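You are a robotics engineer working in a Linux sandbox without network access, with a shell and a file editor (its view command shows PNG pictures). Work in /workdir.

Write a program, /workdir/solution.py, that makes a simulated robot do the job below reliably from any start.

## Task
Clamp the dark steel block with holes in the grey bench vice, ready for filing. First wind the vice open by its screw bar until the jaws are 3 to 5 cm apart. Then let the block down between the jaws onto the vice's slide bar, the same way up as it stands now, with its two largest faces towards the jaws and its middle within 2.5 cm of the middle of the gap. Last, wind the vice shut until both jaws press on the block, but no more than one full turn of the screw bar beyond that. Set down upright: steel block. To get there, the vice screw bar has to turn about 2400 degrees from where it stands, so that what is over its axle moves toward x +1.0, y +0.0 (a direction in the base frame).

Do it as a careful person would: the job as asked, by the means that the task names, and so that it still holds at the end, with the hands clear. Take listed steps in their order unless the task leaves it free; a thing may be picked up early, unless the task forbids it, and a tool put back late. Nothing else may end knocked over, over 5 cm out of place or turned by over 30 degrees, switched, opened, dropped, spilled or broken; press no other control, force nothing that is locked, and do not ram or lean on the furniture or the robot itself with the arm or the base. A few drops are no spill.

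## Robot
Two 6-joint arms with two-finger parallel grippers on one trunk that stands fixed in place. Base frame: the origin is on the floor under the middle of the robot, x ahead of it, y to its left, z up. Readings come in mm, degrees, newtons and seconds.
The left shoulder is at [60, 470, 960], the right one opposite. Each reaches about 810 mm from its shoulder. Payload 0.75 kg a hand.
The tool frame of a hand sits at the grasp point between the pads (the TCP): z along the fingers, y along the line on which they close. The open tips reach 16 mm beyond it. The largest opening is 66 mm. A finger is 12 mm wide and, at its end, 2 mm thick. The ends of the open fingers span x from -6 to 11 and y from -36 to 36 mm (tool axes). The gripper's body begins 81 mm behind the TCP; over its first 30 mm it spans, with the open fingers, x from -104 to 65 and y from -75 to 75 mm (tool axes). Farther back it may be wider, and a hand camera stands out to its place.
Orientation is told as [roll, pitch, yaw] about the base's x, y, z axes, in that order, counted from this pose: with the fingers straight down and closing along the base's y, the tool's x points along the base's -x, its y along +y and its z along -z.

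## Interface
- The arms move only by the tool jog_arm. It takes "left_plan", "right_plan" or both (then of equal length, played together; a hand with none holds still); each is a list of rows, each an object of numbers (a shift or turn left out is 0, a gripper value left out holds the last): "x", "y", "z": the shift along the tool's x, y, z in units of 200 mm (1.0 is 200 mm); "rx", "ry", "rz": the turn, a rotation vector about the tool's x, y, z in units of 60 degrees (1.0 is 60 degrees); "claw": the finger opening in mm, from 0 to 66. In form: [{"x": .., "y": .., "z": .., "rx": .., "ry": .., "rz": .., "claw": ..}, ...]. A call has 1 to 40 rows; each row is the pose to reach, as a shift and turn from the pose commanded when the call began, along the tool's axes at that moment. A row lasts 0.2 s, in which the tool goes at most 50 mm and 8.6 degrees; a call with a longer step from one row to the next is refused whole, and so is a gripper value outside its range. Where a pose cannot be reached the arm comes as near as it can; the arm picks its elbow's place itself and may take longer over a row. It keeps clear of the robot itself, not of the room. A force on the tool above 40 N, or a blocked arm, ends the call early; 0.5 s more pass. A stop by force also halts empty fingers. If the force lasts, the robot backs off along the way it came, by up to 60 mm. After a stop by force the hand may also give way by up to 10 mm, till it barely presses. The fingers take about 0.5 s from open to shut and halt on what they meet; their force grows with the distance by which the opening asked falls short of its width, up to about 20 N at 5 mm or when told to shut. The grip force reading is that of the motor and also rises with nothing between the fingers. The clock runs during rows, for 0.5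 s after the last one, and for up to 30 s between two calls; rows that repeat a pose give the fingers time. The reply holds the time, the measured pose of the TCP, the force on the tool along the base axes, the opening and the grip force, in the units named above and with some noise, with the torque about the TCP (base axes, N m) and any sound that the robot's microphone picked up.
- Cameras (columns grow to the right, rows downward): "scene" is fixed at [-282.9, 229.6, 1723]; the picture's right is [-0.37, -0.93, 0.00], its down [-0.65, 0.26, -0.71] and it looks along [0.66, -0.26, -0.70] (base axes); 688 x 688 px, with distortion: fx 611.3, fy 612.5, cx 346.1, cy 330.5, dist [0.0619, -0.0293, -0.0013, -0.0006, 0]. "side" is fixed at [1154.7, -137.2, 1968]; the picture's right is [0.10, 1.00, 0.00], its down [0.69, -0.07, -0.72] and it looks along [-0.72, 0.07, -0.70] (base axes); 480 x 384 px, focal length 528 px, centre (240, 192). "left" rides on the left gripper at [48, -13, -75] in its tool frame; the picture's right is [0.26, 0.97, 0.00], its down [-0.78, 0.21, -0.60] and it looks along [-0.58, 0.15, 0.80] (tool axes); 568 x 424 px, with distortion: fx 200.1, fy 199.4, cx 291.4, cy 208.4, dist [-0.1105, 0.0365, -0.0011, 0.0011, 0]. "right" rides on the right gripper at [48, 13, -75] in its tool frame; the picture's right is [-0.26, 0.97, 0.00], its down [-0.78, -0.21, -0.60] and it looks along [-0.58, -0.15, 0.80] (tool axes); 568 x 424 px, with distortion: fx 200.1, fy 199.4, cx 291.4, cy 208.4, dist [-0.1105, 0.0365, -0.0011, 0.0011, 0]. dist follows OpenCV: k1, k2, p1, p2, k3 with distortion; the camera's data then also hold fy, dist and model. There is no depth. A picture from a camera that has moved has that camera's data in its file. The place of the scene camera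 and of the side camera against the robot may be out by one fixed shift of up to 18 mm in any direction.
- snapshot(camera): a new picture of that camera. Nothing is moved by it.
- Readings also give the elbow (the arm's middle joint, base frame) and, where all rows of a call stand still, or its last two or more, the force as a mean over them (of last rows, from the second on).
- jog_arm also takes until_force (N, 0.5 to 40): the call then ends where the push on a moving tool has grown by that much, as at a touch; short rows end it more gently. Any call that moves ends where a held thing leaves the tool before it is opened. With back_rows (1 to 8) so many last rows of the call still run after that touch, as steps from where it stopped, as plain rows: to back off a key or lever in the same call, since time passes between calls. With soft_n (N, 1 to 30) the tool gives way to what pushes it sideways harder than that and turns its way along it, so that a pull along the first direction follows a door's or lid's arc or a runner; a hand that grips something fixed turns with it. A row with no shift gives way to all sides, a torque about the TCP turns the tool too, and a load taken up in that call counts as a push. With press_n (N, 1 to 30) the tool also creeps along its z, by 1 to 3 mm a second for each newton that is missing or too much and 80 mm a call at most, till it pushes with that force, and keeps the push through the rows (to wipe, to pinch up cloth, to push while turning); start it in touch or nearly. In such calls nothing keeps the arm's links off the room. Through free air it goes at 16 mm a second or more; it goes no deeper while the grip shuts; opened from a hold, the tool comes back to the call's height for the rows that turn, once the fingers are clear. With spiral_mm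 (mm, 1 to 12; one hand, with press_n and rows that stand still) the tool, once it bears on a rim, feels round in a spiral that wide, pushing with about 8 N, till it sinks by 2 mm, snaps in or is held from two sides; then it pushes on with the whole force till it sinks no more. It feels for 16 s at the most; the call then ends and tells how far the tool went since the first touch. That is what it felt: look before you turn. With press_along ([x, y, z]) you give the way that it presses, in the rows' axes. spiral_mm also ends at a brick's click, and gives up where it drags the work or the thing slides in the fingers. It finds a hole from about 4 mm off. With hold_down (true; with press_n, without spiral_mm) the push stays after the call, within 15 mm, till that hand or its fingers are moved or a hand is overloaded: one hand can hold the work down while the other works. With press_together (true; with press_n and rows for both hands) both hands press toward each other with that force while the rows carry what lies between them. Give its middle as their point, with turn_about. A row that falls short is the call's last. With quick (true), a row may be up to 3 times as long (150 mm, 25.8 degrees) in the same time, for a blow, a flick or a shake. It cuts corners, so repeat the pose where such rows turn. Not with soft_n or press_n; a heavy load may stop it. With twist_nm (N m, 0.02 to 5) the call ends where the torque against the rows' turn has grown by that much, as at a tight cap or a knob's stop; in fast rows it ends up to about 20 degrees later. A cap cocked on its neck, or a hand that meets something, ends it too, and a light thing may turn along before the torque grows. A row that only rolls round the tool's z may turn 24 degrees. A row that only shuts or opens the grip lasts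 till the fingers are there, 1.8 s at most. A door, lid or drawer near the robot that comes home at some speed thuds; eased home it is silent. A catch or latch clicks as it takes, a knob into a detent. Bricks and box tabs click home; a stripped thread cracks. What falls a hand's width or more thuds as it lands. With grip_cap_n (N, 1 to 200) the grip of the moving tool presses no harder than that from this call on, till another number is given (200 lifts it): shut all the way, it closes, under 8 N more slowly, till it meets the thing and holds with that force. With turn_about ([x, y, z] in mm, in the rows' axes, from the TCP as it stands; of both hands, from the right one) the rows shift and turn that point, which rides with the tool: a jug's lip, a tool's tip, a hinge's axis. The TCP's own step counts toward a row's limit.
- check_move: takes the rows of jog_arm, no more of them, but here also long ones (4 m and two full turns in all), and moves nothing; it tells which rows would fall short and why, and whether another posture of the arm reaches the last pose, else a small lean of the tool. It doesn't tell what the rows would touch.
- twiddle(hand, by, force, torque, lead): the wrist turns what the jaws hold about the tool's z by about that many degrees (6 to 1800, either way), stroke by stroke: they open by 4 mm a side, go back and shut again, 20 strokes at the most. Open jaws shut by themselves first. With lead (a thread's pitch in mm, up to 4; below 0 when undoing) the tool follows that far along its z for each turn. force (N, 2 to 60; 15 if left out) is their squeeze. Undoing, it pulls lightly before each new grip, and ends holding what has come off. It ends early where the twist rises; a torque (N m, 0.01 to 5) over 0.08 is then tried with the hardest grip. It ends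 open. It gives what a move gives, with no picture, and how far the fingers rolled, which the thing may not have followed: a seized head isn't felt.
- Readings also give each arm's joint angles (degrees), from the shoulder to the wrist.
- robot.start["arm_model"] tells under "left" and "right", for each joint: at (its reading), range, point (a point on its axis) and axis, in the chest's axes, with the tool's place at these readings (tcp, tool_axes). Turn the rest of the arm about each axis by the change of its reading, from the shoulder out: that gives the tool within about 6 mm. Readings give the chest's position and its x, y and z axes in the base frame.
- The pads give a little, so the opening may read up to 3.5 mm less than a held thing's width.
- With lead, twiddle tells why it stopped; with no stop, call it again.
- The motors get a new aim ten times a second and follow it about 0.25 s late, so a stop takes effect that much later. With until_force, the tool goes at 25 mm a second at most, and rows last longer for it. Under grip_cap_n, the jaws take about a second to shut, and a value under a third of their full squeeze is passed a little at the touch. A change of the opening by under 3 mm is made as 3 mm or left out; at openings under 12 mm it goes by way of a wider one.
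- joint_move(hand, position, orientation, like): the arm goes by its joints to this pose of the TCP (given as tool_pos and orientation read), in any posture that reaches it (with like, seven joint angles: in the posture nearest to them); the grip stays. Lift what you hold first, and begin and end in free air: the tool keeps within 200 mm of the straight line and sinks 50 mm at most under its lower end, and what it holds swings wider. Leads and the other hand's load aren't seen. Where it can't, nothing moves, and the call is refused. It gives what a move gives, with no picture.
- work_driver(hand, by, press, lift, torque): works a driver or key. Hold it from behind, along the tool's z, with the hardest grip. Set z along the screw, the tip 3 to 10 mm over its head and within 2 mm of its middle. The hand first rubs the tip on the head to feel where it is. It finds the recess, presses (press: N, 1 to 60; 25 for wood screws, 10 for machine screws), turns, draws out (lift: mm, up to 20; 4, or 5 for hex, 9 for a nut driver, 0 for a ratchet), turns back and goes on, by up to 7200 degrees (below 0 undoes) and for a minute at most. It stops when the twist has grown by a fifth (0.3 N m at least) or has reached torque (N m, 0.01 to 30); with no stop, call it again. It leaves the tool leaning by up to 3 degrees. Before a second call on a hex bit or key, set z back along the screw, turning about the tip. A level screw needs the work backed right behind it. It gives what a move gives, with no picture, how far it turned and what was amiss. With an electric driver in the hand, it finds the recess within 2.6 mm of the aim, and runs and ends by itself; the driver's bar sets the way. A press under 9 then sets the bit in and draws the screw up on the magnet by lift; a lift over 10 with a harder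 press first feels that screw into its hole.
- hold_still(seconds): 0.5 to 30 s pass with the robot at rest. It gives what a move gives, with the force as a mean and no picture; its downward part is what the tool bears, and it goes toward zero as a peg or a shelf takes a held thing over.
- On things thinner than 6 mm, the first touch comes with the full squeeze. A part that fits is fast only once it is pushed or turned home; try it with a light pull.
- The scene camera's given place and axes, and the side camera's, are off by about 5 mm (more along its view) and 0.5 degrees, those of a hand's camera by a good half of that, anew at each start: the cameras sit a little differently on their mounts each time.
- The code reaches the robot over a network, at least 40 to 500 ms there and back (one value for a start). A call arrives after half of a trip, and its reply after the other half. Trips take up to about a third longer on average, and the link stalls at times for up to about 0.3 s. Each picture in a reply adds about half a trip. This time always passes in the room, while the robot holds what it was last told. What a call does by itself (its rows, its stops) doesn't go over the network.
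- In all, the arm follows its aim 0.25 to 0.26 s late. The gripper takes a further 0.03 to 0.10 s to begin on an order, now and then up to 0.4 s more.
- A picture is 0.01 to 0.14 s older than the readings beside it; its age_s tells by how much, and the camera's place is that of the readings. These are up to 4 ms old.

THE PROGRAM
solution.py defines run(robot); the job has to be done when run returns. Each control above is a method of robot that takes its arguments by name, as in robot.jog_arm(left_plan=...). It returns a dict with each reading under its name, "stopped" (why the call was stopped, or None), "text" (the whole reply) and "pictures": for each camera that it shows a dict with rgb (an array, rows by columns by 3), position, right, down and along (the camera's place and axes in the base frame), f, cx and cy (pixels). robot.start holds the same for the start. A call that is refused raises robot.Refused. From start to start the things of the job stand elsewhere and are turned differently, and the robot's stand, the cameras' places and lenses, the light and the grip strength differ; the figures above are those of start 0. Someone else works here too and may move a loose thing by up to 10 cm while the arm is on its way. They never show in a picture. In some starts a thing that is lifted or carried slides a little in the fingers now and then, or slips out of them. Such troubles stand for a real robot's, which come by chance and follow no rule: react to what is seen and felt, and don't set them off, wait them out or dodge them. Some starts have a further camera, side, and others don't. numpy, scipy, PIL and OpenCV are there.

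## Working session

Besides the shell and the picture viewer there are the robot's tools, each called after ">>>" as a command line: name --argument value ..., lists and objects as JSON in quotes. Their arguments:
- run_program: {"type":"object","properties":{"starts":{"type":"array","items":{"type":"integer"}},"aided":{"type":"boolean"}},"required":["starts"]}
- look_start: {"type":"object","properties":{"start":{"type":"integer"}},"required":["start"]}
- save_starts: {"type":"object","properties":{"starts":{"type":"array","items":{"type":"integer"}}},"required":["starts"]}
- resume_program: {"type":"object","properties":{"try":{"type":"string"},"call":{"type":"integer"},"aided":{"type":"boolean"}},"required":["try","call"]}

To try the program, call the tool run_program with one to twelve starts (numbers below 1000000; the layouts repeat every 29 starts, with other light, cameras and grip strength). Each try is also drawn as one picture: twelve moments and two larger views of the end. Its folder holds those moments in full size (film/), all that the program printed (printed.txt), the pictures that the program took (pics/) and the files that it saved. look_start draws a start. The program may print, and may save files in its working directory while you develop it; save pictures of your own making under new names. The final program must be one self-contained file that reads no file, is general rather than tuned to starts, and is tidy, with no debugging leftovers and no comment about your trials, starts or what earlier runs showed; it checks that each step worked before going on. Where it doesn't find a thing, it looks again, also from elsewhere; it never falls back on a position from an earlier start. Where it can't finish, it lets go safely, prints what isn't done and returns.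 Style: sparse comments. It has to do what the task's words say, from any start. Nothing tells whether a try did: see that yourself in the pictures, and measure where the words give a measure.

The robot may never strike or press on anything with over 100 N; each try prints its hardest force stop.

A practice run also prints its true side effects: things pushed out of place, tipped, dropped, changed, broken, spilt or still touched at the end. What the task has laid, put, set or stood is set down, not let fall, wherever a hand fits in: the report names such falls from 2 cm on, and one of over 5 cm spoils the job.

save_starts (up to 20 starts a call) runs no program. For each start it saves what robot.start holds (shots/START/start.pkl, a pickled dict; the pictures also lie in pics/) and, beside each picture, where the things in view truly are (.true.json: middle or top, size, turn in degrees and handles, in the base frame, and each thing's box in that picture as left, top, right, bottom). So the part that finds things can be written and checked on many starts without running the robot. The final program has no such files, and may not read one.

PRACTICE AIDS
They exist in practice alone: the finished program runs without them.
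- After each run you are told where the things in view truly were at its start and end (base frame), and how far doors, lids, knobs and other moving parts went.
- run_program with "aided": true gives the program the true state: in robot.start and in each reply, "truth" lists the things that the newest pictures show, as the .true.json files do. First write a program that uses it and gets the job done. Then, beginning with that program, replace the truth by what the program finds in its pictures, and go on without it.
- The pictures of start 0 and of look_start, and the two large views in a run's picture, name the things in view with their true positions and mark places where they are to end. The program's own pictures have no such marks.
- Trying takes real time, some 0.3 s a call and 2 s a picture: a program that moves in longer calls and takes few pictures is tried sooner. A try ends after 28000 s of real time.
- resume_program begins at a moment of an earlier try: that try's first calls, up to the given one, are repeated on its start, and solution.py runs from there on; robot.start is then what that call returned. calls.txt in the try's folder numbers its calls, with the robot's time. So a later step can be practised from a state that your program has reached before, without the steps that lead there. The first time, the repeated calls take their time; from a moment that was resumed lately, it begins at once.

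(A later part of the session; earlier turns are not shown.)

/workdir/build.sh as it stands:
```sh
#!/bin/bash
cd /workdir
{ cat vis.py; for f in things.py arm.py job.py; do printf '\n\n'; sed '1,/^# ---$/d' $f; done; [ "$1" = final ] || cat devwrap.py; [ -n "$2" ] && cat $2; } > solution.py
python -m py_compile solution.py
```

```bash
cd /workdir; cat job.py
```

```text
from arm import *
# ---
OPEN_TRAVEL = 46
CLAMP_TRAVEL = BLOCK[1] - SHUT_GAP
HUB_GRIP, HUB_CLEAR = -79, -120
PAD_MIDDLE = np.array([2, 0, 0])
FACING = np.array([[0., 1, 0], [0, 0, 1], [1, 0, 0]])
ELBOW_UP = [35, 31, 0, 120, 121, 74, 25]
LOOKOUTS = (370, 330, 1140), (330, 160, 1140), (400, 480, 1140)
GRIP_DEPTH = 25


def level(pose):
    """The pose stood upright, heading away from the robot."""
    return rigid(pose[:3, 3], about(2, np.degrees(np.arctan(pose[1, 0] / pose[0, 0]))))


def raised(pose, height):
    return rigid([0, 0, height]) @ pose


class Job:
    def __init__(self, robot):
        self.robot = robot
        self.left, self.right = Arm(robot, 'left'), Arm(robot, 'right')
        self.vice = {}
        self.travel = self.angle = self.hub_aside = 0.
        self.block = self.held = self.source = None

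    # Looking

    def views(self):
        for place in (None, *LOOKOUTS):
            if place:
                self.left.move(rigid(place, DOWN), opening=66)
                yield self.left.look()
            for camera in ('scene', 'side'):
                if camera in self.robot.start['pictures']:
                    yield View(self.robot.snapshot(camera=camera)['pictures'][camera])

    def find(self, name, build, height, yaws, pitch, least):
        for view in self.views():
            state, quality = locate(view, build, height, yaws, pitch)
            if quality > least:
                return level(to_pose(state))
        raise Trouble(f'the {name} was not found')

    def find_vice(self):
        pose = self.find('vice', lambda: vice(self.travel, self.angle), WORKTOP + AXIS_HEIGHT, range(-24, 25, 8), 6, .48)
        self.vice = {self.left: pose, self.right: pose}

    def sight_vice(self, arm, mm, degrees, view=None, slack=.01):
        """Updates the vice's pose as this arm knows it; gives the picture and the model's state."""
        for widen in (1, 1.5, 2.5):
            view = view or arm.look()
            prior = np.r_[to_state(self.vice[arm]), self.travel, self.angle]
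            spread = spreads(mm * widen, degrees * widen, slack, 5)
            state, quality = search(view, vice, prior, spread, 3)
            if arm is self.right:
                state[7] = bar_angle(view, state)
                state, quality = refine(view, vice, state, state, spread)
            if quality > .42:
                self.vice[arm] = to_pose(state)
                return view, state
            view = None
        raise Trouble('the vice is not where it was expected')

    def sight_bar(self, mm, degrees):
        _, state = self.sight_vice(self.right, mm, degrees)
        self.turned(state[7] - self.angle)

    def sight_gap(self):
        """Looks down on the vice with the left hand and checks the counted travel of the jaw."""
        arm = self.left
        place = level(self.vice[arm]) @ rigid([-50, 10 - self.travel / 2, 155])
        arm.move(arm.drawn_in(place @ arm.slanted(place)), opening=66)
        view, state = self.sight_vice(arm, 16, 3, slack=3)
        if abs(state[6] - self.travel) > 1.2:
            self.travel = state[6]
        return view

    def fit_block(self, view, prior, mm, degrees):
        screens = view.screens
        view.screens = screens + posed(vice, np.r_[to_state(self.vice[self.left]), self.travel, self.angle])
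        state, quality = search(view, block, to_state(prior), spreads(mm, degrees), 6)
        view.screens = screens + posed(block, state)[:1]
        return to_pose(state), quality

    def sight_block(self, mm, degrees, least=.55):
        self.block, quality = self.fit_block(self.left.look(), self.block, mm, degrees)
        if quality < least:
            raise Trouble('the block is not where it was expected')

    def holding(self):
        return self.held is not None and abs(self.left.opening - BLOCK[1]) < 4

    def sight_held(self):
        """Finds the block in the fingers. It hangs plumb between them, so only its place and pitch count."""
        arm = self.left
        view = arm.look()
        pose, quality = self.fit_block(view, arm.pose @ self.held, [4, 2, 6], [3, 5, 2])
        if quality < .45 or not self.holding():
            raise Trouble('the block is not in the hand')
        held = inv(arm.pose) @ pose
        pitch = np.degrees(np.arctan2(held[2, 0], -held[0, 0]))
        self.held = rigid(held[:3, 3], DOWN @ about(1, pitch))
        return view

    def seated(self, aside, degrees):
        """Whether the block stands on the slide bar, at most so far from the gap's middle and so much turned."""
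        pose, quality = self.fit_block(self.sight_gap(), self.seat(), [8, 5, 3], [5, 3, 4])
        x, y, z = (inv(self.seat()) @ pose)[:3, 3]
        return quality > .55 and np.hypot(x, y) < aside and abs(z) < 5 and apart(self.seat(), pose)[1] < degrees

    # The screw

    def turned(self, degrees):
        self.angle += degrees
        self.travel += degrees * LEAD / 360

    def at_screw(self, y, roll, z=0):
        """A pose of the right hand on the screw's axis; with no roll its camera is on top."""
        return self.vice[self.right] @ rigid([self.hub_aside, y - self.travel, z], about(1, roll) @ FACING) @ rigid(-PAD_MIDDLE)

    def roll_now(self):
        return np.degrees(to_state(inv(self.at_screw(0, 0)) @ self.right.pose)[5])

    def first_roll(self, way):
        """The roll at which the fingers close across the bar with most of a half turn before them."""
        return way * ((way * (self.angle - 90) + 110) % 180 - 110)

    def face_screw(self):
        arm, far = self.right, self.at_screw(-270, 0, 70)
        if apart(arm.pose, self.at_screw(-200, 0))[0] > 170:
            arm.swing(far, ELBOW_UP)
        else:
            arm.move(far, opening=66)
        self.sight_vice(arm, 20, 3.5)
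        arm.move(self.at_screw(-160, 0, 15), opening=66)
        self.sight_bar(7, 1.5)

    def get_ready(self, way):
        arm, roll = self.right, self.first_roll(way)
        if abs(roll - self.roll_now()) > 10:
            arm.roll(roll - self.roll_now(), pace=22)
        if apart(arm.pose, self.at_screw(HUB_CLEAR, roll))[0] > 12:
            arm.move(self.at_screw(HUB_CLEAR, roll))
        self.sight_bar(3, 1)

    def stroke(self, degrees, **options):
        """Takes the bar by its middle, turns it by at most half a turn and lets go; tells if the bar stood fast."""
        arm, way, before = self.right, np.sign(degrees), self.angle
        roll = self.roll_now() + (self.angle - self.roll_now()) % 180 - 90
        if way * roll > 75 or abs(roll - self.roll_now()) > 20:
            self.get_ready(way)
            roll = self.roll_now() + (self.angle - self.roll_now()) % 180 - 90
        arm.move(self.at_screw(HUB_CLEAR + 15, roll), self.at_screw(HUB_GRIP, roll))
        arm.settle(self.at_screw(HUB_GRIP, roll), [3.5, 5, 3.5])
        free, aim = arm.pose, arm.aim
        arm.grip(0)
        if not 25 < arm.opening < 34:
            raise Trouble('the hand missed the screw bar')
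        by, roll = way * min(abs(degrees), 100 - way * roll, 179), self.roll_now()
        arm.roll(by, PAD_MIDDLE, LEAD, may_stop=True, **options)
        stopped, rolled = arm.stopped or '', self.roll_now() - roll
        self.turned(rolled)
        if abs(rolled) > 110:
            # A hand that grips off the axis is dragged across it.
            dragged = inv(self.vice[arm]) @ (arm.pose - free) @ np.r_[PAD_MIDDLE, 1]
            self.hub_aside = np.clip(self.hub_aside + dragged[0] / 4, -8, 8)
        free = arm.pose if stopped else free @ inv(aim) @ arm.aim
        arm.move(self.at_screw(HUB_CLEAR, self.roll_now()), opening=66, start=free)
        self.get_ready(way)
        return abs(self.angle - before) < 10 and ('torque' in stopped or abs(rolled) > 40)

    def wind_to(self, travel, **options):
        way, stuck = np.sign(travel - self.travel), 0
        self.get_ready(way)
        while way * (travel - self.travel) > .15:
            before = self.travel
            self.stroke((travel - self.travel) * 360 / LEAD, **options)
            stuck = stuck + 1 if way * (self.travel - before) < .08 else 0
            if stuck == 2:
                raise Trouble('the screw bar does not turn')

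    # The block

    def seat(self):
        return self.vice[self.left] @ rigid([0, -self.travel / 2, SLIDE_TOP + BLOCK[2] / 2])

    def pick(self):
        arm = self.left
        height = self.vice[arm][2, 3] - AXIS_HEIGHT + BLOCK[2] / 2
        self.block = self.find('block', block, height, range(-90, 90, 10), 4, .62)
        hand = arm.slanted(self.seat() @ rigid([-15, 0, 50]), raised(self.block, 40))

        def at_depth(depth):
            return self.block @ rigid([0, 0, BLOCK[2] / 2 - depth]) @ hand

        arm.move(arm.drawn_in(at_depth(-135)), opening=66)
        self.sight_block(18, 4, .62)
        for depth, mm in ((-45, 5), (-11, 3)):
            arm.move(at_depth(depth), opening=BLOCK[1] + 14)
            self.sight_block(mm, 1.5)
        arm.settle(at_depth(-11), [3, 2, 4])
        arm.move(at_depth(8), pace=10)
        self.sight_block(2, 1, .5)
        arm.settle(at_depth(8), [3, 1.5, 3])
        arm.move(at_depth(GRIP_DEPTH), pace=10, opening=BLOCK[1] + 6)
        arm.settle(at_depth(GRIP_DEPTH), [2.5, 2, 2.5])
        arm.grip(0)
        self.held, self.source = inv(arm.pose) @ self.block, self.block
        if not self.holding():
            raise Trouble('the hand missed the block')
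        arm.move(raised(arm.pose, 25), pace=8)
        self.sight_held()
        if self.grip_depth() < GRIP_DEPTH - 10:
            raise Trouble('the block hangs too low in the fingers')

    def grip_depth(self):
        return BLOCK[2] / 2 - (inv(self.held) @ np.r_[FINGER_TIP, 1])[2]

    def over_seat(self, height, y=0):
        return self.seat() @ rigid([0, y, height]) @ inv(self.held)

    def lowest(self):
        """How high over its seat the block hangs when the fingers are as deep between the jaws as they fit."""
        tip = SLIDE_TOP + BLOCK[2] - self.grip_depth()
        return max(JAW_TOP - 15 + 11 * self.held[2, 0] - tip, 0)

    def carry(self):
        arm = self.left
        if not self.holding():
            raise Trouble('the block is not in the hand')
        high = arm.drawn_in(self.over_seat(95, 45))
        arm.move(arm.drawn_in(raised(arm.pose, high[2, 3] - arm.pose[2, 3])), high)
        self.sight_vice(arm, 8, 2, self.sight_held())
        for above, margin, within in ((None, 38, [4, 3, 5]), (15, 26, [3, 1.5, 3]), (0, 14, [3, 1.5, 2])):
            goal = arm.drawn_in(self.over_seat(78 if above is None else self.lowest() + above), margin)
            arm.move(goal, pace=10)
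            arm.settle(goal, within)
            self.sight_vice(arm, 3, 1, self.sight_held())

    def let_down(self):
        """The fingers do not fit far enough between the jaws, so they ease their grip and let the block sink."""
        arm = self.left
        x, y, above = (inv(self.seat()) @ arm.pose @ self.held)[:3, 3]
        if np.hypot(x, y) > 12 or above > self.lowest() + 8:
            raise Trouble('the block does not go down between the jaws')
        clear, high = raised(arm.pose, 25), arm.drawn_in(self.over_seat(self.lowest() + 55))
        self.held = None
        arm.grip(0, force=1)
        stalls = 0
        for _ in range(10):
            arm.wait(15)
            midway = self.seat() @ rigid([x, y, above / 2])
            pose, quality = self.fit_block(arm.look(), midway, [3, 2, 2 + above / 3], [2, 3, 2])
            before, above = above, (inv(self.seat()) @ pose)[2, 3] if quality > .5 else above
            stalls += before - above < .7
            if above < 3 or stalls == 3 or arm.opening < BLOCK[1] - 4:
                break
            if stalls == 1 and before - above < .7:
                # A finger that bears on a jaw squeezes the block.
                arm.move(raised(arm.pose, 3), may_stop=True)
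        for slack in (.5, 4):
            arm.grip(BLOCK[1] + slack, force=1)
        arm.move(clear, high, pace=6)

    def put_back(self):
        arm = self.left
        home = self.source @ inv(self.held)
        if apart(arm.pose, home)[0] > 60:
            height = self.over_seat(95)[2, 3]
            arm.move(*(arm.drawn_in(raised(pose, height - pose[2, 3])) for pose in (arm.pose, home)), pace=15)
        arm.move(raised(home, 20))
        arm.settle(raised(home, 20), 3)
        arm.move(raised(home, -3), pace=4, may_stop=True)

    # The steps

    def stand_clear(self):
        left, right = self.left, self.right
        if self.holding():
            self.put_back()
        self.held = None
        if self.vice:
            height = self.vice[left][2, 3] + 170 - left.pose[2, 3]
            if height > 15:
                left.move(raised(left.pose, 25), left.drawn_in(raised(left.pose, max(height, 25))), pace=12,
                          opening=min(max(left.opening + 4, BLOCK[1] + 4), 66), may_stop=True)
            if apart(right.pose, self.at_screw(HUB_GRIP, 0))[0] < 90:
                right.move(self.at_screw(-190, self.roll_now()), opening=66, may_stop=True)

    def open_vice(self):
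        self.find_vice()
        self.face_screw()
        self.sight_gap()
        self.wind_to(OPEN_TRAVEL)
        self.sight_gap()
        if abs(self.travel - OPEN_TRAVEL) > .7:
            raise Trouble(f'the jaws are {self.travel + SHUT_GAP:.0f} mm apart')

    def load_vice(self):
        if not self.holding():
            if self.source is not None and self.seated(20, 30):
                return
            self.pick()
        if not self.attempt(self.carry, 3):
            raise Trouble('the block was not brought between the jaws')
        self.let_down()
        if not self.seated(20, 30):
            raise Trouble('the block does not stand on the slide bar')

    def clamp(self):
        self.face_screw()
        self.wind_to(CLAMP_TRAVEL + .6, twist_nm=1.)
        for _ in range(6):
            if self.travel > CLAMP_TRAVEL - 2 and self.stroke(-90, pace=5, twist_nm=.9):
                break
        else:
            raise Trouble('the jaws do not press on the block')
        if not self.seated(24, 8) or abs(self.travel - CLAMP_TRAVEL) > 1.5:
            raise Trouble('the block is not square between the jaws')

    def attempt(self, step, times, recover=None):
        for _ in range(times):
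            try:
                step()
                return True
            except (Trouble, self.robot.Refused) as trouble:
                print(f'Trouble: {trouble}')
                if recover:
                    self.attempt(recover, 3)
        return False


def run(robot):
    job = Job(robot)
    steps = [('wind the vice open', job.open_vice, 5),
             ('set the block between the jaws', job.load_vice, 6),
             ('wind the vice shut on the block', job.clamp, 5),
             ('take the hands clear', job.stand_clear, 2)]
    for k, (_, step, times) in enumerate(steps):
        if not job.attempt(step, times, job.stand_clear):
            print('Not done:', '; '.join(name for name, _, _ in steps[k:]))
            return
    print('The block is clamped in the vice.')
```

```bash
cd /workdir; ./build.sh; cat devwrap.py; cat t14.py; ls runs | tail
```

```text
# ---- development only
import pickle, time
_LOG = []
def _draw(v, S, size=440):
    sm = visible_edges(S, v.eye, 2 / v.focal[0], v.screens); P, T = edge_points(corners_of(S), sm); uv = v.project(P); uv = uv[v.inside(uv)]
    if len(uv) < 3: return v.rgb.copy()
    lo = np.maximum(uv.min(0) - 25, 0).astype(int); hi = np.minimum(uv.max(0) + 25, v.size).astype(int)
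    k = size / max(hi - lo)
    im = cv2.resize(v.rgb[lo[1]:hi[1], lo[0]:hi[0]], None, fx=k, fy=k, interpolation=cv2.INTER_CUBIC)
    for u in (uv - lo + .5) * k: cv2.circle(im, (int(u[0]), int(u[1])), 1 if k > 2.5 else 0, (255, 0, 0), -1)
    return im
_f = open('trace.txt', 'w'); _g = open('texts.txt', 'w'); _n = [0]
import warnings; warnings.simplefilter('ignore')
def _r(a, d=1): return ' '.join(f'{x:.{d}f}' for x in np.ravel(a))
def _t(*a): print(*a, file=_f, flush=True)
_search = search
def search(view, build, prior, spread, *a, **k):
    x, q = _search(view, build, prior, spread, *a, **k)
    _n[0] += 1
    _t(f'  fit{_n[0]:03d} {build.__name__} q={q:.2f} at', _r(x[:3]), '|', _r(np.degrees(x[3:6])), '|', _r(x[6:]), ' d', _r(x[:3] - prior[:3]), '|', _r(np.degrees(x[3:6] - prior[3:6])), '|', _r(x[6:] - prior[6:]))
    cv2.imwrite(f'fit{_n[0]:03d}.jpg', _draw(view, posed(build, x))[..., ::-1])
    return x, q
_move = Arm.move
def _mv(self, *g, **k):
    r = _move(self, *g, **k)
    e = to_state(inv(g[-1]) @ self.pose)
    _t('     miss(tool)', _r(e[:3]), '|', _r(np.degrees(e[3:])))
    return r
Arm.move = _mv
class _Spy:
    def __init__(s, r): s.r = r; s.start = r.start; s.Refused = r.Refused; s.n = 0
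    def __getattr__(s, name):
        def call(**k):
            r = getattr(s.r, name)(**k); s.n += 1
            if name != 'snapshot': print(s.n, name, {a: b if not a.endswith('plan') else [[round(x, 3) for x in w.values()] for w in b] for a, b in k.items()}, '\n', r['text'], file=_g, flush=True)
            h = 'left' if 'left_plan' in k or k.get('hand') == 'left' or name == 'hold_still' else 'right'
            if name == 'snapshot':
                _t(s.n, 'snap', k['camera'], [(t['name'][:10], t.get('now', (t['centre'], t.get('yaw'), t.get('tilt')))) for t in r.get('truth', []) if t['name'][:4] in ('vice', 'stee')] or '')
            elif h + '_tool_pos' in r:
                _t(s.n, name[:5], h[0], len(k.get(h + '_plan', [])), f"t{r['time_s']:.0f}", _r(r[h + '_tool_pos']), '|', _r(r[h + '_orientation']), '| F', _r(r[h + '_force'], 0), '| T', _r(r[h + '_torque'], 2), '| o', r[h + '_opening'], r[h + '_grasp_force'], (r['stopped'] or '')[:110], ' '.join(l for l in r['text'].splitlines() if 'sound' in l.lower() or 'heard' in l.lower()))
            return r
        return call
for _name, _fn in list(vars(Job).items()):
    if callable(_fn) and _name not in ('__init__', 'at_screw', 'seat', 'sight_vice', 'roll_now', 'first_roll', 'turned', 'holding', 'over_seat', 'views', 'lowest', 'attempt', 'grip_depth'):
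        def _w(fn, name):
            def w(self, *a, **k):
                name != 'fit_block' and _t('>', name, *[round(x, 1) for x in a if isinstance(x, (int, float))])
                r = fn(self, *a, **k)
                if name == 'sight_held':
                    _t('     held', _r(self.held[:3, 3]), '|', _r(Rot.from_matrix(DOWN @ self.held[:3, :3]).as_rotvec(degrees=True)))
                if name == 'sight_bar': _t(f'     bar {self.angle:.1f} travel {self.travel:.2f} aside {self.hub_aside:.1f}')
                if name == 'seated': print('seated', r, f'travel {self.travel:.2f}')
                if name == 'fit_block':
                    e = to_state(inv(self.seat()) @ r[0])
                    if norm(e[:3]) < 60: _t('     fit-seat', _r(e[:3]), '|', _r(np.degrees(e[3:])))
                if name == 'pick': _t('     slant', _r(np.degrees(np.arcsin(self.held[2, 0]))))
                return r
            return w
        setattr(Job, _name, _w(_fn, _name))
_q = [0]; _refine = refine
def refine(*a, **k):
    r = _refine(*a, **k); _q[0] = r[1]; return r
_sv = Job.sight_vice
def _sv2(self, arm, *a, **k):
    r = _sv(self, arm, *a, **k)
    if arm is self.right: _t(f'  fit999 refined q={_q[0]:.2f}')
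    if arm is self.left and getattr(self, 'held', None) is not None:
        e = to_state(inv(self.seat()) @ arm.pose @ self.held); _t('     block-seat', _r(e[:3]), '|', _r(np.degrees(e[3:])))
    return r
Job.sight_vice = _sv2
_print = print
def print(*a, **k):
    _print(*a, **k)
    if not k: _t('!!', *a)
_run = run
def run(robot):
    t = time.time()
    try: _run(_Spy(robot))
    finally: print('real', round(time.time() - t), 'cpu', round(time.process_time()))
import sys, re, glob, numpy as np
for d in sorted(glob.glob(f'runs/{sys.argv[1]}_start*')):
    ctx = None; Q = {}; F = {'l': 0, 'r': 0}; let = []; step = None; aside = None; hold = 0; T = []
    L = open(d + '/trace.txt').read().splitlines()
    for i, l in enumerate(L):
        if l.startswith('> '):
            w = l.split()[1]
            if w in ('find', 'sight_gap', 'sight_bar', 'sight_block', 'sight_held', 'seated'): ctx = w
            if w in ('open_vice', 'pick', 'carry', 'let_down', 'clamp', 'seated'): step = w
        m = re.match(r'  fit\d+ (\S+) q=([\d.]+)', l)
        if m and ctx:
            key = (ctx + ':' + m[1][:4]) if step != 'let_down' else 'let'
            if ctx == 'find':
                key = 'find:' + step[:4]; Q[key] = [max(Q.get(key, [0])[0], float(m[2]))]
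            else: Q.setdefault(key, []).append(float(m[2]))
        m = re.match(r'\d+ \w+ ([lr]) .*\| F (\S+) (\S+) (\S+) \|.*\| o (\S+)', l)
        if m: F[m[1]] = max(F[m[1]], np.linalg.norm([float(x) for x in m.groups()[1:4]]))
        if m and step == 'let_down' and ('hold' in l or 'left the' in l): let.append('o' + m[5] + ('!' if 'left the' in l else ''))
        if step == 'let_down' and 'fit-seat' in l: let.append(l.split()[3])
        if 'aside' in l: aside = l.split()[-1]
        if 'Trouble' in l: T.append(l)
    print(d[9:], ' '.join(f'{k.replace("sight_", "")} {min(v):.2f}' for k, v in Q.items()), '| F', round(F['l']), round(F['r']), '| aside', aside, '| let', *let, *T)
023_start15
023_start16
023_start19
023_start20
023_start21
023_start24
023_start26
023_start3
023_start4
023_start8
```

>>> run_program --starts '[77,74,78,65,59,60,61,62,63,64,66,67]' --aided true

```text
start 77: the program ran to its end; ended at 484 s after 233 calls; force stops 0; side effects: none; picture: runs/024_start77/film.png
truly, at the start (base frame, mm): vice screw bar middle [450.0, -27.0, 926.0], turned to -0.0 degrees (shut 0.0, open 200.0); steel setup block middle [525.0, 203.0, 905.0], turned 0.0 degrees; vice jaw middle [450.0, 48.0, 950.0], slid to -0.0 (shut 0.0, open 80.0)
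truly, at the end (base frame, mm): vice screw bar middle [450.0, -50.0, 926.0], turned to 1371.4 degrees (shut 0.0, open 200.0); steel setup block middle [450.0, 34.0, 967.0], turned 0.0 degrees; vice jaw middle [450.0, 25.0, 950.0], slid to 22.9 (shut 0.0, open 80.0)
truly, parts that move: vice screw bar turns from 0 (shut) to 200 (open) degrees: -0 at the start, -0 to 2758.9 on the way, 1371.4 at the end; vice jaw slides from 0 (shut) to 80 (open) mm: -0 at the start, -0 to 46 on the way, 22.9 at the end; drill chuck turns from 0 (shut) to 360 (open) degrees: 0 at the start, 0 to 0 on the way, 0 at the end; drill press switch turns from -25 (shut) to 25 (open) degrees: -25 at the start, -25 to -25 on the way, -25 at the end; drill quill slides from 0 (shut) to 54 (open) mm: -0 at the start, -0 to -0 on the way, -0 at the end; left machine bench drawer slides from 0 (shut) to 425 (open) mm: 0 at the start, 0 to 0 on the way, 0 at the end
seated True travel 45.98
seated True travel 22.86
The block is clamped in the vice.
real 617 cpu 95

start 74: the program ran to its end; ended at 444 s after 233 calls; force stops 0; side effects: none; picture: runs/024_start74/film.png
truly, at the start (base frame, mm): vice screw bar middle [450.0, -27.0, 926.0], turned to -0.0 degrees (shut 0.0, open 200.0); steel setup block middle [487.0, 331.0, 905.0], turned 0.0 degrees; vice jaw middle [450.0, 48.0, 950.0], slid to -0.0 (shut 0.0, open 80.0)
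truly, at the end (base frame, mm): vice screw bar middle [450.0, -50.0, 926.0], turned to 1371.6 degrees (shut 0.0, open 200.0); steel setup block middle [449.0, 34.0, 967.0], turned 0.0 degrees; vice jaw middle [450.0, 25.0, 950.0], slid to 22.9 (shut 0.0, open 80.0)
truly, parts that move: vice screw bar turns from 0 (shut) to 200 (open) degrees: -0 at the start, -0 to 2759.2 on the way, 1371.6 at the end; vice jaw slides from 0 (shut) to 80 (open) mm: -0 at the start, -0 to 46 on the way, 22.9 at the end; drill chuck turns from 0 (shut) to 360 (open) degrees: 0 at the start, 0 to 0 on the way, 0 at the end; left machine bench drawer slides from 0 (shut) to 425 (open) mm: 0 at the start, 0 to 0 on the way, 0 at the end
seated True travel 45.99
seated True travel 22.87
The block is clamped in the vice.
real 576 cpu 88

start 78: the program ran to its end; ended at 512 s after 235 calls; force stops 0; side effects: none; picture: runs/024_start78/film.png
truly, at the start (base frame, mm): vice screw bar middle [350.0, 23.0, 926.0], turned to -0.0 degrees (shut 0.0, open 200.0); steel setup block middle [383.0, 251.0, 905.0], turned 0.0 degrees; vice jaw middle [350.0, 98.0, 950.0], slid to -0.0 (shut 0.0, open 80.0)
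truly, at the end (base frame, mm): vice screw bar middle [350.0, 0.0, 926.0], turned to 1371.1 degrees (shut 0.0, open 200.0); steel setup block middle [352.0, 84.0, 967.0], turned 0.0 degrees; vice jaw middle [350.0, 75.0, 950.0], slid to 22.9 (shut 0.0, open 80.0)
truly, parts that move: vice screw bar turns from 0 (shut) to 200 (open) degrees: -0 at the start, -0 to 2758.8 on the way, 1371.1 at the end; vice jaw slides from 0 (shut) to 80 (open) mm: -0 at the start, -0 to 46 on the way, 22.9 at the end; drill chuck turns from 0 (shut) to 360 (open) degrees: 0 at the start, 0 to 0 on the way, 0 at the end; left machine bench drawer slides from 0 (shut) to 425 (open) mm: 0 at the start, 0 to 0 on the way, 0 at the end
seated True travel 45.98
seated True travel 22.86
The block is clamped in the vice.
real 607 cpu 87

start 65: the program ran to its end; ended at 503 s after 232 calls; force stops 0; side effects: none; picture: runs/024_start65/film.png
truly, at the start (base frame, mm): vice screw bar middle [400.0, 23.0, 926.0], turned to -0.0 degrees (shut 0.0, open 200.0); steel setup block middle [463.0, 254.0, 905.0], turned 0.0 degrees; vice jaw middle [400.0, 98.0, 950.0], slid to -0.0 (shut 0.0, open 80.0)
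truly, at the end (base frame, mm): vice screw bar middle [400.0, 0.0, 926.0], turned to 1371.2 degrees (shut 0.0, open 200.0); steel setup block middle [401.0, 84.0, 967.0], turned 0.0 degrees; vice jaw middle [400.0, 75.0, 950.0], slid to 22.9 (shut 0.0, open 80.0)
truly, parts that move: vice screw bar turns from 0 (shut) to 200 (open) degrees: -0 at the start, -0 to 2759 on the way, 1371.2 at the end; vice jaw slides from 0 (shut) to 80 (open) mm: -0 at the start, -0 to 46 on the way, 22.9 at the end; drill chuck turns from 0 (shut) to 360 (open) degrees: 0 at the start, 0 to 0 on the way, 0 at the end; left machine bench drawer slides from 0 (shut) to 425 (open) mm: 0 at the start, 0 to 0 on the way, 0 at the end
seated True travel 45.99
seated True travel 22.85
The block is clamped in the vice.
real 622 cpu 93

start 59: the program ran to its end; ended at 472 s after 232 calls; force stops 0; side effects: none; picture: runs/024_start59/film.png
truly, at the start (base frame, mm): vice screw bar middle [400.0, 23.0, 926.0], turned to -0.0 degrees (shut 0.0, open 200.0); steel setup block middle [465.0, 436.0, 905.0], turned 0.0 degrees; vice jaw middle [400.0, 98.0, 950.0], slid to -0.0 (shut 0.0, open 80.0)
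truly, at the end (base frame, mm): vice screw bar middle [400.0, 0.0, 926.0], turned to 1371.1 degrees (shut 0.0, open 200.0); steel setup block middle [402.0, 84.0, 967.0], turned 0.0 degrees; vice jaw middle [400.0, 75.0, 950.0], slid to 22.9 (shut 0.0, open 80.0)
truly, parts that move: vice screw bar turns from 0 (shut) to 200 (open) degrees: -0 at the start, -0 to 2758.6 on the way, 1371.1 at the end; vice jaw slides from 0 (shut) to 80 (open) mm: -0 at the start, -0 to 46 on the way, 22.9 at the end; drill chuck turns from 0 (shut) to 360 (open) degrees: 0 at the start, 0 to 0 on the way, 0 at the end; drill quill slides from 0 (shut) to 54 (open) mm: -0 at the start, -0 to -0 on the way, -0 at the end; drill press switch turns from -25 (shut) to 25 (open) degrees: -25 at the start, -25 to -25 on the way, -25 at the end; left machine bench drawer slides from 0 (shut) to 425 (open) mm: 0 at the start, 0 to 0 on the way, 0 at the end
seated True travel 45.97
seated True travel 22.86
The block is clamped in the vice.
real 598 cpu 86

start 60: the program ran to its end; ended at 448 s after 233 calls; force stops 0; side effects: none; picture: runs/024_start60/film.png
truly, at the start (base frame, mm): vice screw bar middle [400.0, -27.0, 926.0], turned to -0.0 degrees (shut 0.0, open 200.0); steel setup block middle [437.0, 361.0, 905.0], turned 0.0 degrees; vice jaw middle [400.0, 48.0, 950.0], slid to -0.0 (shut 0.0, open 80.0)
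truly, at the end (base frame, mm): vice screw bar middle [400.0, -50.0, 926.0], turned to 1370.6 degrees (shut 0.0, open 200.0); steel setup block middle [401.0, 34.0, 967.0], turned 0.0 degrees; vice jaw middle [400.0, 25.0, 950.0], slid to 22.8 (shut 0.0, open 80.0)
truly, parts that move: vice screw bar turns from 0 (shut) to 200 (open) degrees: -0 at the start, -0 to 2758.8 on the way, 1370.6 at the end; vice jaw slides from 0 (shut) to 80 (open) mm: -0 at the start, -0 to 46 on the way, 22.8 at the end; drill chuck turns from 0 (shut) to 360 (open) degrees: 0 at the start, 0 to 0 on the way, 0 at the end; left machine bench drawer slides from 0 (shut) to 425 (open) mm: 0 at the start, 0 to 0 on the way, 0 at the end
seated True travel 45.98
seated True travel 22.85
The block is clamped in the vice.
real 593 cpu 93

start 61: the program ran to its end; ended at 539 s after 244 calls; force stops 0; side effects: none; picture: runs/024_start61/film.png
truly, at the start (base frame, mm): vice screw bar middle [350.0, 73.0, 926.0], turned to -0.0 degrees (shut 0.0, open 200.0); steel setup block middle [388.0, 395.0, 905.0], turned 0.0 degrees; vice jaw middle [350.0, 148.0, 950.0], slid to -0.0 (shut 0.0, open 80.0); scrap tin middle [530.0, 598.0, 910.0], turned -90.0 degrees
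truly, at the end (base frame, mm): vice screw bar middle [350.0, 50.0, 926.0], turned to 1372.5 degrees (shut 0.0, open 200.0); steel setup block middle [350.0, 134.0, 967.0], turned 0.0 degrees; vice jaw middle [350.0, 125.0, 950.0], slid to 22.9 (shut 0.0, open 80.0)
truly, parts that move: vice screw bar turns from 0 (shut) to 200 (open) degrees: -0 at the start, -0 to 2758.7 on the way, 1372.5 at the end; vice jaw slides from 0 (shut) to 80 (open) mm: -0 at the start, -0 to 46 on the way, 22.9 at the end; drill chuck turns from 0 (shut) to 360 (open) degrees: 0 at the start, 0 to 0 on the way, 0 at the end; left machine bench drawer slides from 0 (shut) to 425 (open) mm: 0 at the start, 0 to 0 on the way, 0 at the end
seated True travel 45.98
seated True travel 22.87
The block is clamped in the vice.
real 631 cpu 86

start 62: the program ran to its end; ended at 434 s after 240 calls; force stops 0; side effects: none; picture: runs/024_start62/film.png
truly, at the start (base frame, mm): vice screw bar middle [450.0, 23.0, 926.0], turned to -0.0 degrees (shut 0.0, open 200.0); steel setup block middle [516.0, 327.0, 905.0], turned 0.0 degrees; vice jaw middle [450.0, 98.0, 950.0], slid to -0.0 (shut 0.0, open 80.0)
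truly, at the end (base frame, mm): vice screw bar middle [450.0, 0.0, 926.0], turned to 1372.6 degrees (shut 0.0, open 200.0); steel setup block middle [450.0, 84.0, 967.0], turned 0.0 degrees; vice jaw middle [450.0, 75.0, 950.0], slid to 22.9 (shut 0.0, open 80.0)
truly, parts that move: vice screw bar turns from 0 (shut) to 200 (open) degrees: -0 at the start, -0 to 2758.8 on the way, 1372.6 at the end; vice jaw slides from 0 (shut) to 80 (open) mm: -0 at the start, -0 to 46 on the way, 22.9 at the end; drill chuck turns from 0 (shut) to 360 (open) degrees: 0 at the start, 0 to 0 on the way, 0 at the end; drill quill slides from 0 (shut) to 54 (open) mm: -0 at the start, -0 to -0 on the way, -0 at the end; drill press switch turns from -25 (shut) to 25 (open) degrees: -25 at the start, -25 to -25 on the way, -25 at the end; left machine bench drawer slides from 0 (shut) to 425 (open) mm: 0 at the start, 0 to 0 on the way, 0 at the end
seated True travel 45.98
seated True travel 22.89
The block is clamped in the vice.
real 578 cpu 87

start 63: the program ran to its end; ended at 459 s after 231 calls; force stops 0; side effects: none; picture: runs/024_start63/film.png
truly, at the start (base frame, mm): vice screw bar middle [400.0, 23.0, 926.0], turned to -0.0 degrees (shut 0.0, open 200.0); steel setup block middle [416.0, 333.0, 905.0], turned 0.0 degrees; vice jaw middle [400.0, 98.0, 950.0], slid to -0.0 (shut 0.0, open 80.0)
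truly, at the end (base frame, mm): vice screw bar middle [400.0, 0.0, 926.0], turned to 1370.9 degrees (shut 0.0, open 200.0); steel setup block middle [400.0, 84.0, 967.0], turned 0.0 degrees; vice jaw middle [400.0, 75.0, 950.0], slid to 22.9 (shut 0.0, open 80.0)
truly, parts that move: vice screw bar turns from 0 (shut) to 200 (open) degrees: -0 at the start, -0 to 2758.6 on the way, 1370.9 at the end; vice jaw slides from 0 (shut) to 80 (open) mm: -0 at the start, -0 to 46 on the way, 22.9 at the end; left machine bench drawer slides from 0 (shut) to 425 (open) mm: 0 at the start, 0 to 0 on the way, 0 at the end
seated True travel 45.98
seated True travel 22.85
The block is clamped in the vice.
real 593 cpu 89

start 64: the program ran to its end; ended at 523 s after 239 calls; force stops 0; side effects: none; picture: runs/024_start64/film.png
truly, at the start (base frame, mm): vice screw bar middle [400.0, 73.0, 926.0], turned to -0.0 degrees (shut 0.0, open 200.0); steel setup block middle [419.0, 373.0, 905.0], turned 0.0 degrees; vice jaw middle [400.0, 148.0, 950.0], slid to -0.0 (shut 0.0, open 80.0)
truly, at the end (base frame, mm): vice screw bar middle [400.0, 50.0, 926.0], turned to 1370.9 degrees (shut 0.0, open 200.0); steel setup block middle [399.0, 134.0, 967.0], turned 0.0 degrees; vice jaw middle [400.0, 125.0, 950.0], slid to 22.8 (shut 0.0, open 80.0)
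truly, parts that move: vice screw bar turns from 0 (shut) to 200 (open) degrees: -0 at the start, -0 to 2759.5 on the way, 1370.9 at the end; vice jaw slides from 0 (shut) to 80 (open) mm: -0 at the start, -0 to 46 on the way, 22.8 at the end; drill chuck turns from 0 (shut) to 360 (open) degrees: 0 at the start, 0 to 0 on the way, 0 at the end; left machine bench drawer slides from 0 (shut) to 425 (open) mm: 0 at the start, 0 to 0 on the way, 0 at the end
seated True travel 45.99
seated True travel 22.85
The block is clamped in the vice.
real 605 cpu 86

start 66: the program ran to its end; ended at 443 s after 239 calls; force stops 0; side effects: none; picture: runs/024_start66/film.png
truly, at the start (base frame, mm): vice screw bar middle [400.0, 23.0, 926.0], turned to -0.0 degrees (shut 0.0, open 200.0); steel setup block middle [424.0, 445.0, 905.0], turned 0.0 degrees; vice jaw middle [400.0, 98.0, 950.0], slid to -0.0 (shut 0.0, open 80.0)
truly, at the end (base frame, mm): vice screw bar middle [400.0, 0.0, 926.0], turned to 1370.8 degrees (shut 0.0, open 200.0); steel setup block middle [403.0, 84.0, 967.0], turned 0.0 degrees; vice jaw middle [400.0, 75.0, 950.0], slid to 22.8 (shut 0.0, open 80.0)
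truly, parts that move: vice screw bar turns from 0 (shut) to 200 (open) degrees: -0 at the start, -0 to 2758.9 on the way, 1370.8 at the end; vice jaw slides from 0 (shut) to 80 (open) mm: -0 at the start, -0 to 46 on the way, 22.8 at the end; drill chuck turns from 0 (shut) to 360 (open) degrees: 0 at the start, 0 to 0 on the way, 0 at the end; left machine bench drawer slides from 0 (shut) to 425 (open) mm: 0 at the start, 0 to 0 on the way, 0 at the end
seated True travel 45.98
seated True travel 22.85
The block is clamped in the vice.
real 585 cpu 86

start 67: the program ran to its end; ended at 489 s after 237 calls; force stops 0; side effects: none; picture: runs/024_start67/film.png
truly, at the start (base frame, mm): vice screw bar middle [400.0, 73.0, 926.0], turned to -0.0 degrees (shut 0.0, open 200.0); steel setup block middle [457.0, 340.0, 905.0], turned 0.0 degrees; vice jaw middle [400.0, 148.0, 950.0], slid to -0.0 (shut 0.0, open 80.0)
truly, at the end (base frame, mm): vice screw bar middle [400.0, 50.0, 926.0], turned to 1370.7 degrees (shut 0.0, open 200.0); steel setup block middle [399.0, 134.0, 967.0], turned 0.0 degrees; vice jaw middle [400.0, 125.0, 950.0], slid to 22.8 (shut 0.0, open 80.0)
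truly, parts that move: vice screw bar turns from 0 (shut) to 200 (open) degrees: -0 at the start, -0 to 2758.7 on the way, 1370.7 at the end; vice jaw slides from 0 (shut) to 80 (open) mm: -0 at the start, -0 to 46 on the way, 22.8 at the end; drill chuck turns from 0 (shut) to 360 (open) degrees: 0 at the start, 0 to 0 on the way, 0 at the end; left machine bench drawer slides from 0 (shut) to 425 (open) mm: 0 at the start, 0 to 0 on the way, 0 at the end
seated True travel 45.98
seated True travel 22.85
The block is clamped in the vice.
real 604 cpu 90
```

```bash
cd /workdir; python t14.py 024
```

```text
start59 find:open 0.74 bar:vice 0.46 bar:refi 0.55 gap:vice 0.69 find:pick 0.84 block:bloc 0.71 held:bloc 0.57 held:vice 0.56 let 0.66 gap:bloc 0.78 gap:refi 0.73 | F 30 23 | aside -0.1 | let o25.3 -1.0
start60 find:open 0.62 bar:vice 0.39 bar:refi 0.56 gap:vice 0.70 find:pick 0.82 block:bloc 0.62 held:bloc 0.60 held:vice 0.59 let 0.66 gap:bloc 0.67 gap:refi 0.70 | F 34 21 | aside -1.9 | let o25.3 -0.6
start61 find:open 0.68 bar:vice 0.42 bar:refi 0.55 gap:vice 0.66 find:pick 0.83 block:bloc 0.75 held:bloc 0.64 held:vice 0.55 let 0.72 gap:bloc 0.77 gap:refi 0.71 | F 24 20 | aside -1.0 | let o25.5 -0.5
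start62 find:open 0.68 bar:vice 0.42 bar:refi 0.55 gap:vice 0.71 find:pick 0.77 block:bloc 0.72 held:bloc 0.61 held:vice 0.57 let 0.71 gap:bloc 0.77 gap:refi 0.70 | F 28 27 | aside 2.3 | let o25.3 -1.1
start63 find:open 0.68 bar:vice 0.43 bar:refi 0.57 gap:vice 0.68 find:pick 0.81 block:bloc 0.74 held:bloc 0.58 held:vice 0.56 let 0.66 gap:bloc 0.78 gap:refi 0.72 | F 31 19 | aside -2.9 | let o25.4 -1.3
start64 find:open 0.68 bar:vice 0.40 bar:refi 0.54 gap:vice 0.66 find:pick 0.76 block:bloc 0.82 held:bloc 0.68 held:vice 0.57 let 0.88 gap:bloc 0.73 gap:refi 0.68 | F 32 21 | aside 1.0 | let o0.0 -1.3
start65 find:open 0.70 bar:vice 0.44 bar:refi 0.54 gap:vice 0.70 find:pick 0.85 block:bloc 0.70 held:bloc 0.64 held:vice 0.58 let 0.75 gap:bloc 0.74 gap:refi 0.71 | F 29 21 | aside -0.6 | let o25.3 -1.3
start66 find:open 0.66 bar:vice 0.42 bar:refi 0.56 gap:vice 0.70 find:pick 0.80 block:bloc 0.76 held:bloc 0.67 held:vice 0.60 let 0.73 gap:bloc 0.75 gap:refi 0.69 | F 34 19 | aside -1.0 | let o25.5 -1.6
start67 find:open 0.71 bar:vice 0.42 bar:refi 0.56 gap:vice 0.68 find:pick 0.80 block:bloc 0.73 held:bloc 0.69 held:vice 0.58 let 0.79 gap:bloc 0.78 gap:refi 0.66 | F 29 28 | aside 0.6 | let o25.3 -0.8
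start74 find:open 0.67 bar:vice 0.43 bar:refi 0.53 gap:vice 0.70 find:pick 0.70 block:bloc 0.66 held:bloc 0.65 held:vice 0.62 let 0.74 gap:bloc 0.72 gap:refi 0.70 | F 31 23 | aside -4.4 | let o0.0 -2.2
start77 find:open 0.71 bar:vice 0.48 bar:refi 0.56 gap:vice 0.69 find:pick 0.88 block:bloc 0.66 held:bloc 0.66 held:vice 0.60 let 0.70 gap:bloc 0.71 gap:refi 0.70 | F 36 21 | aside -2.2 | let o0.0 -1.4
start78 find:open 0.69 bar:vice 0.40 bar:refi 0.58 gap:vice 0.67 find:pick 0.83 block:bloc 0.80 held:bloc 0.62 held:vice 0.54 let 0.73 gap:bloc 0.74 gap:refi 0.67 | F 29 19 | aside -2.1 | let o25.5 -0.9
```

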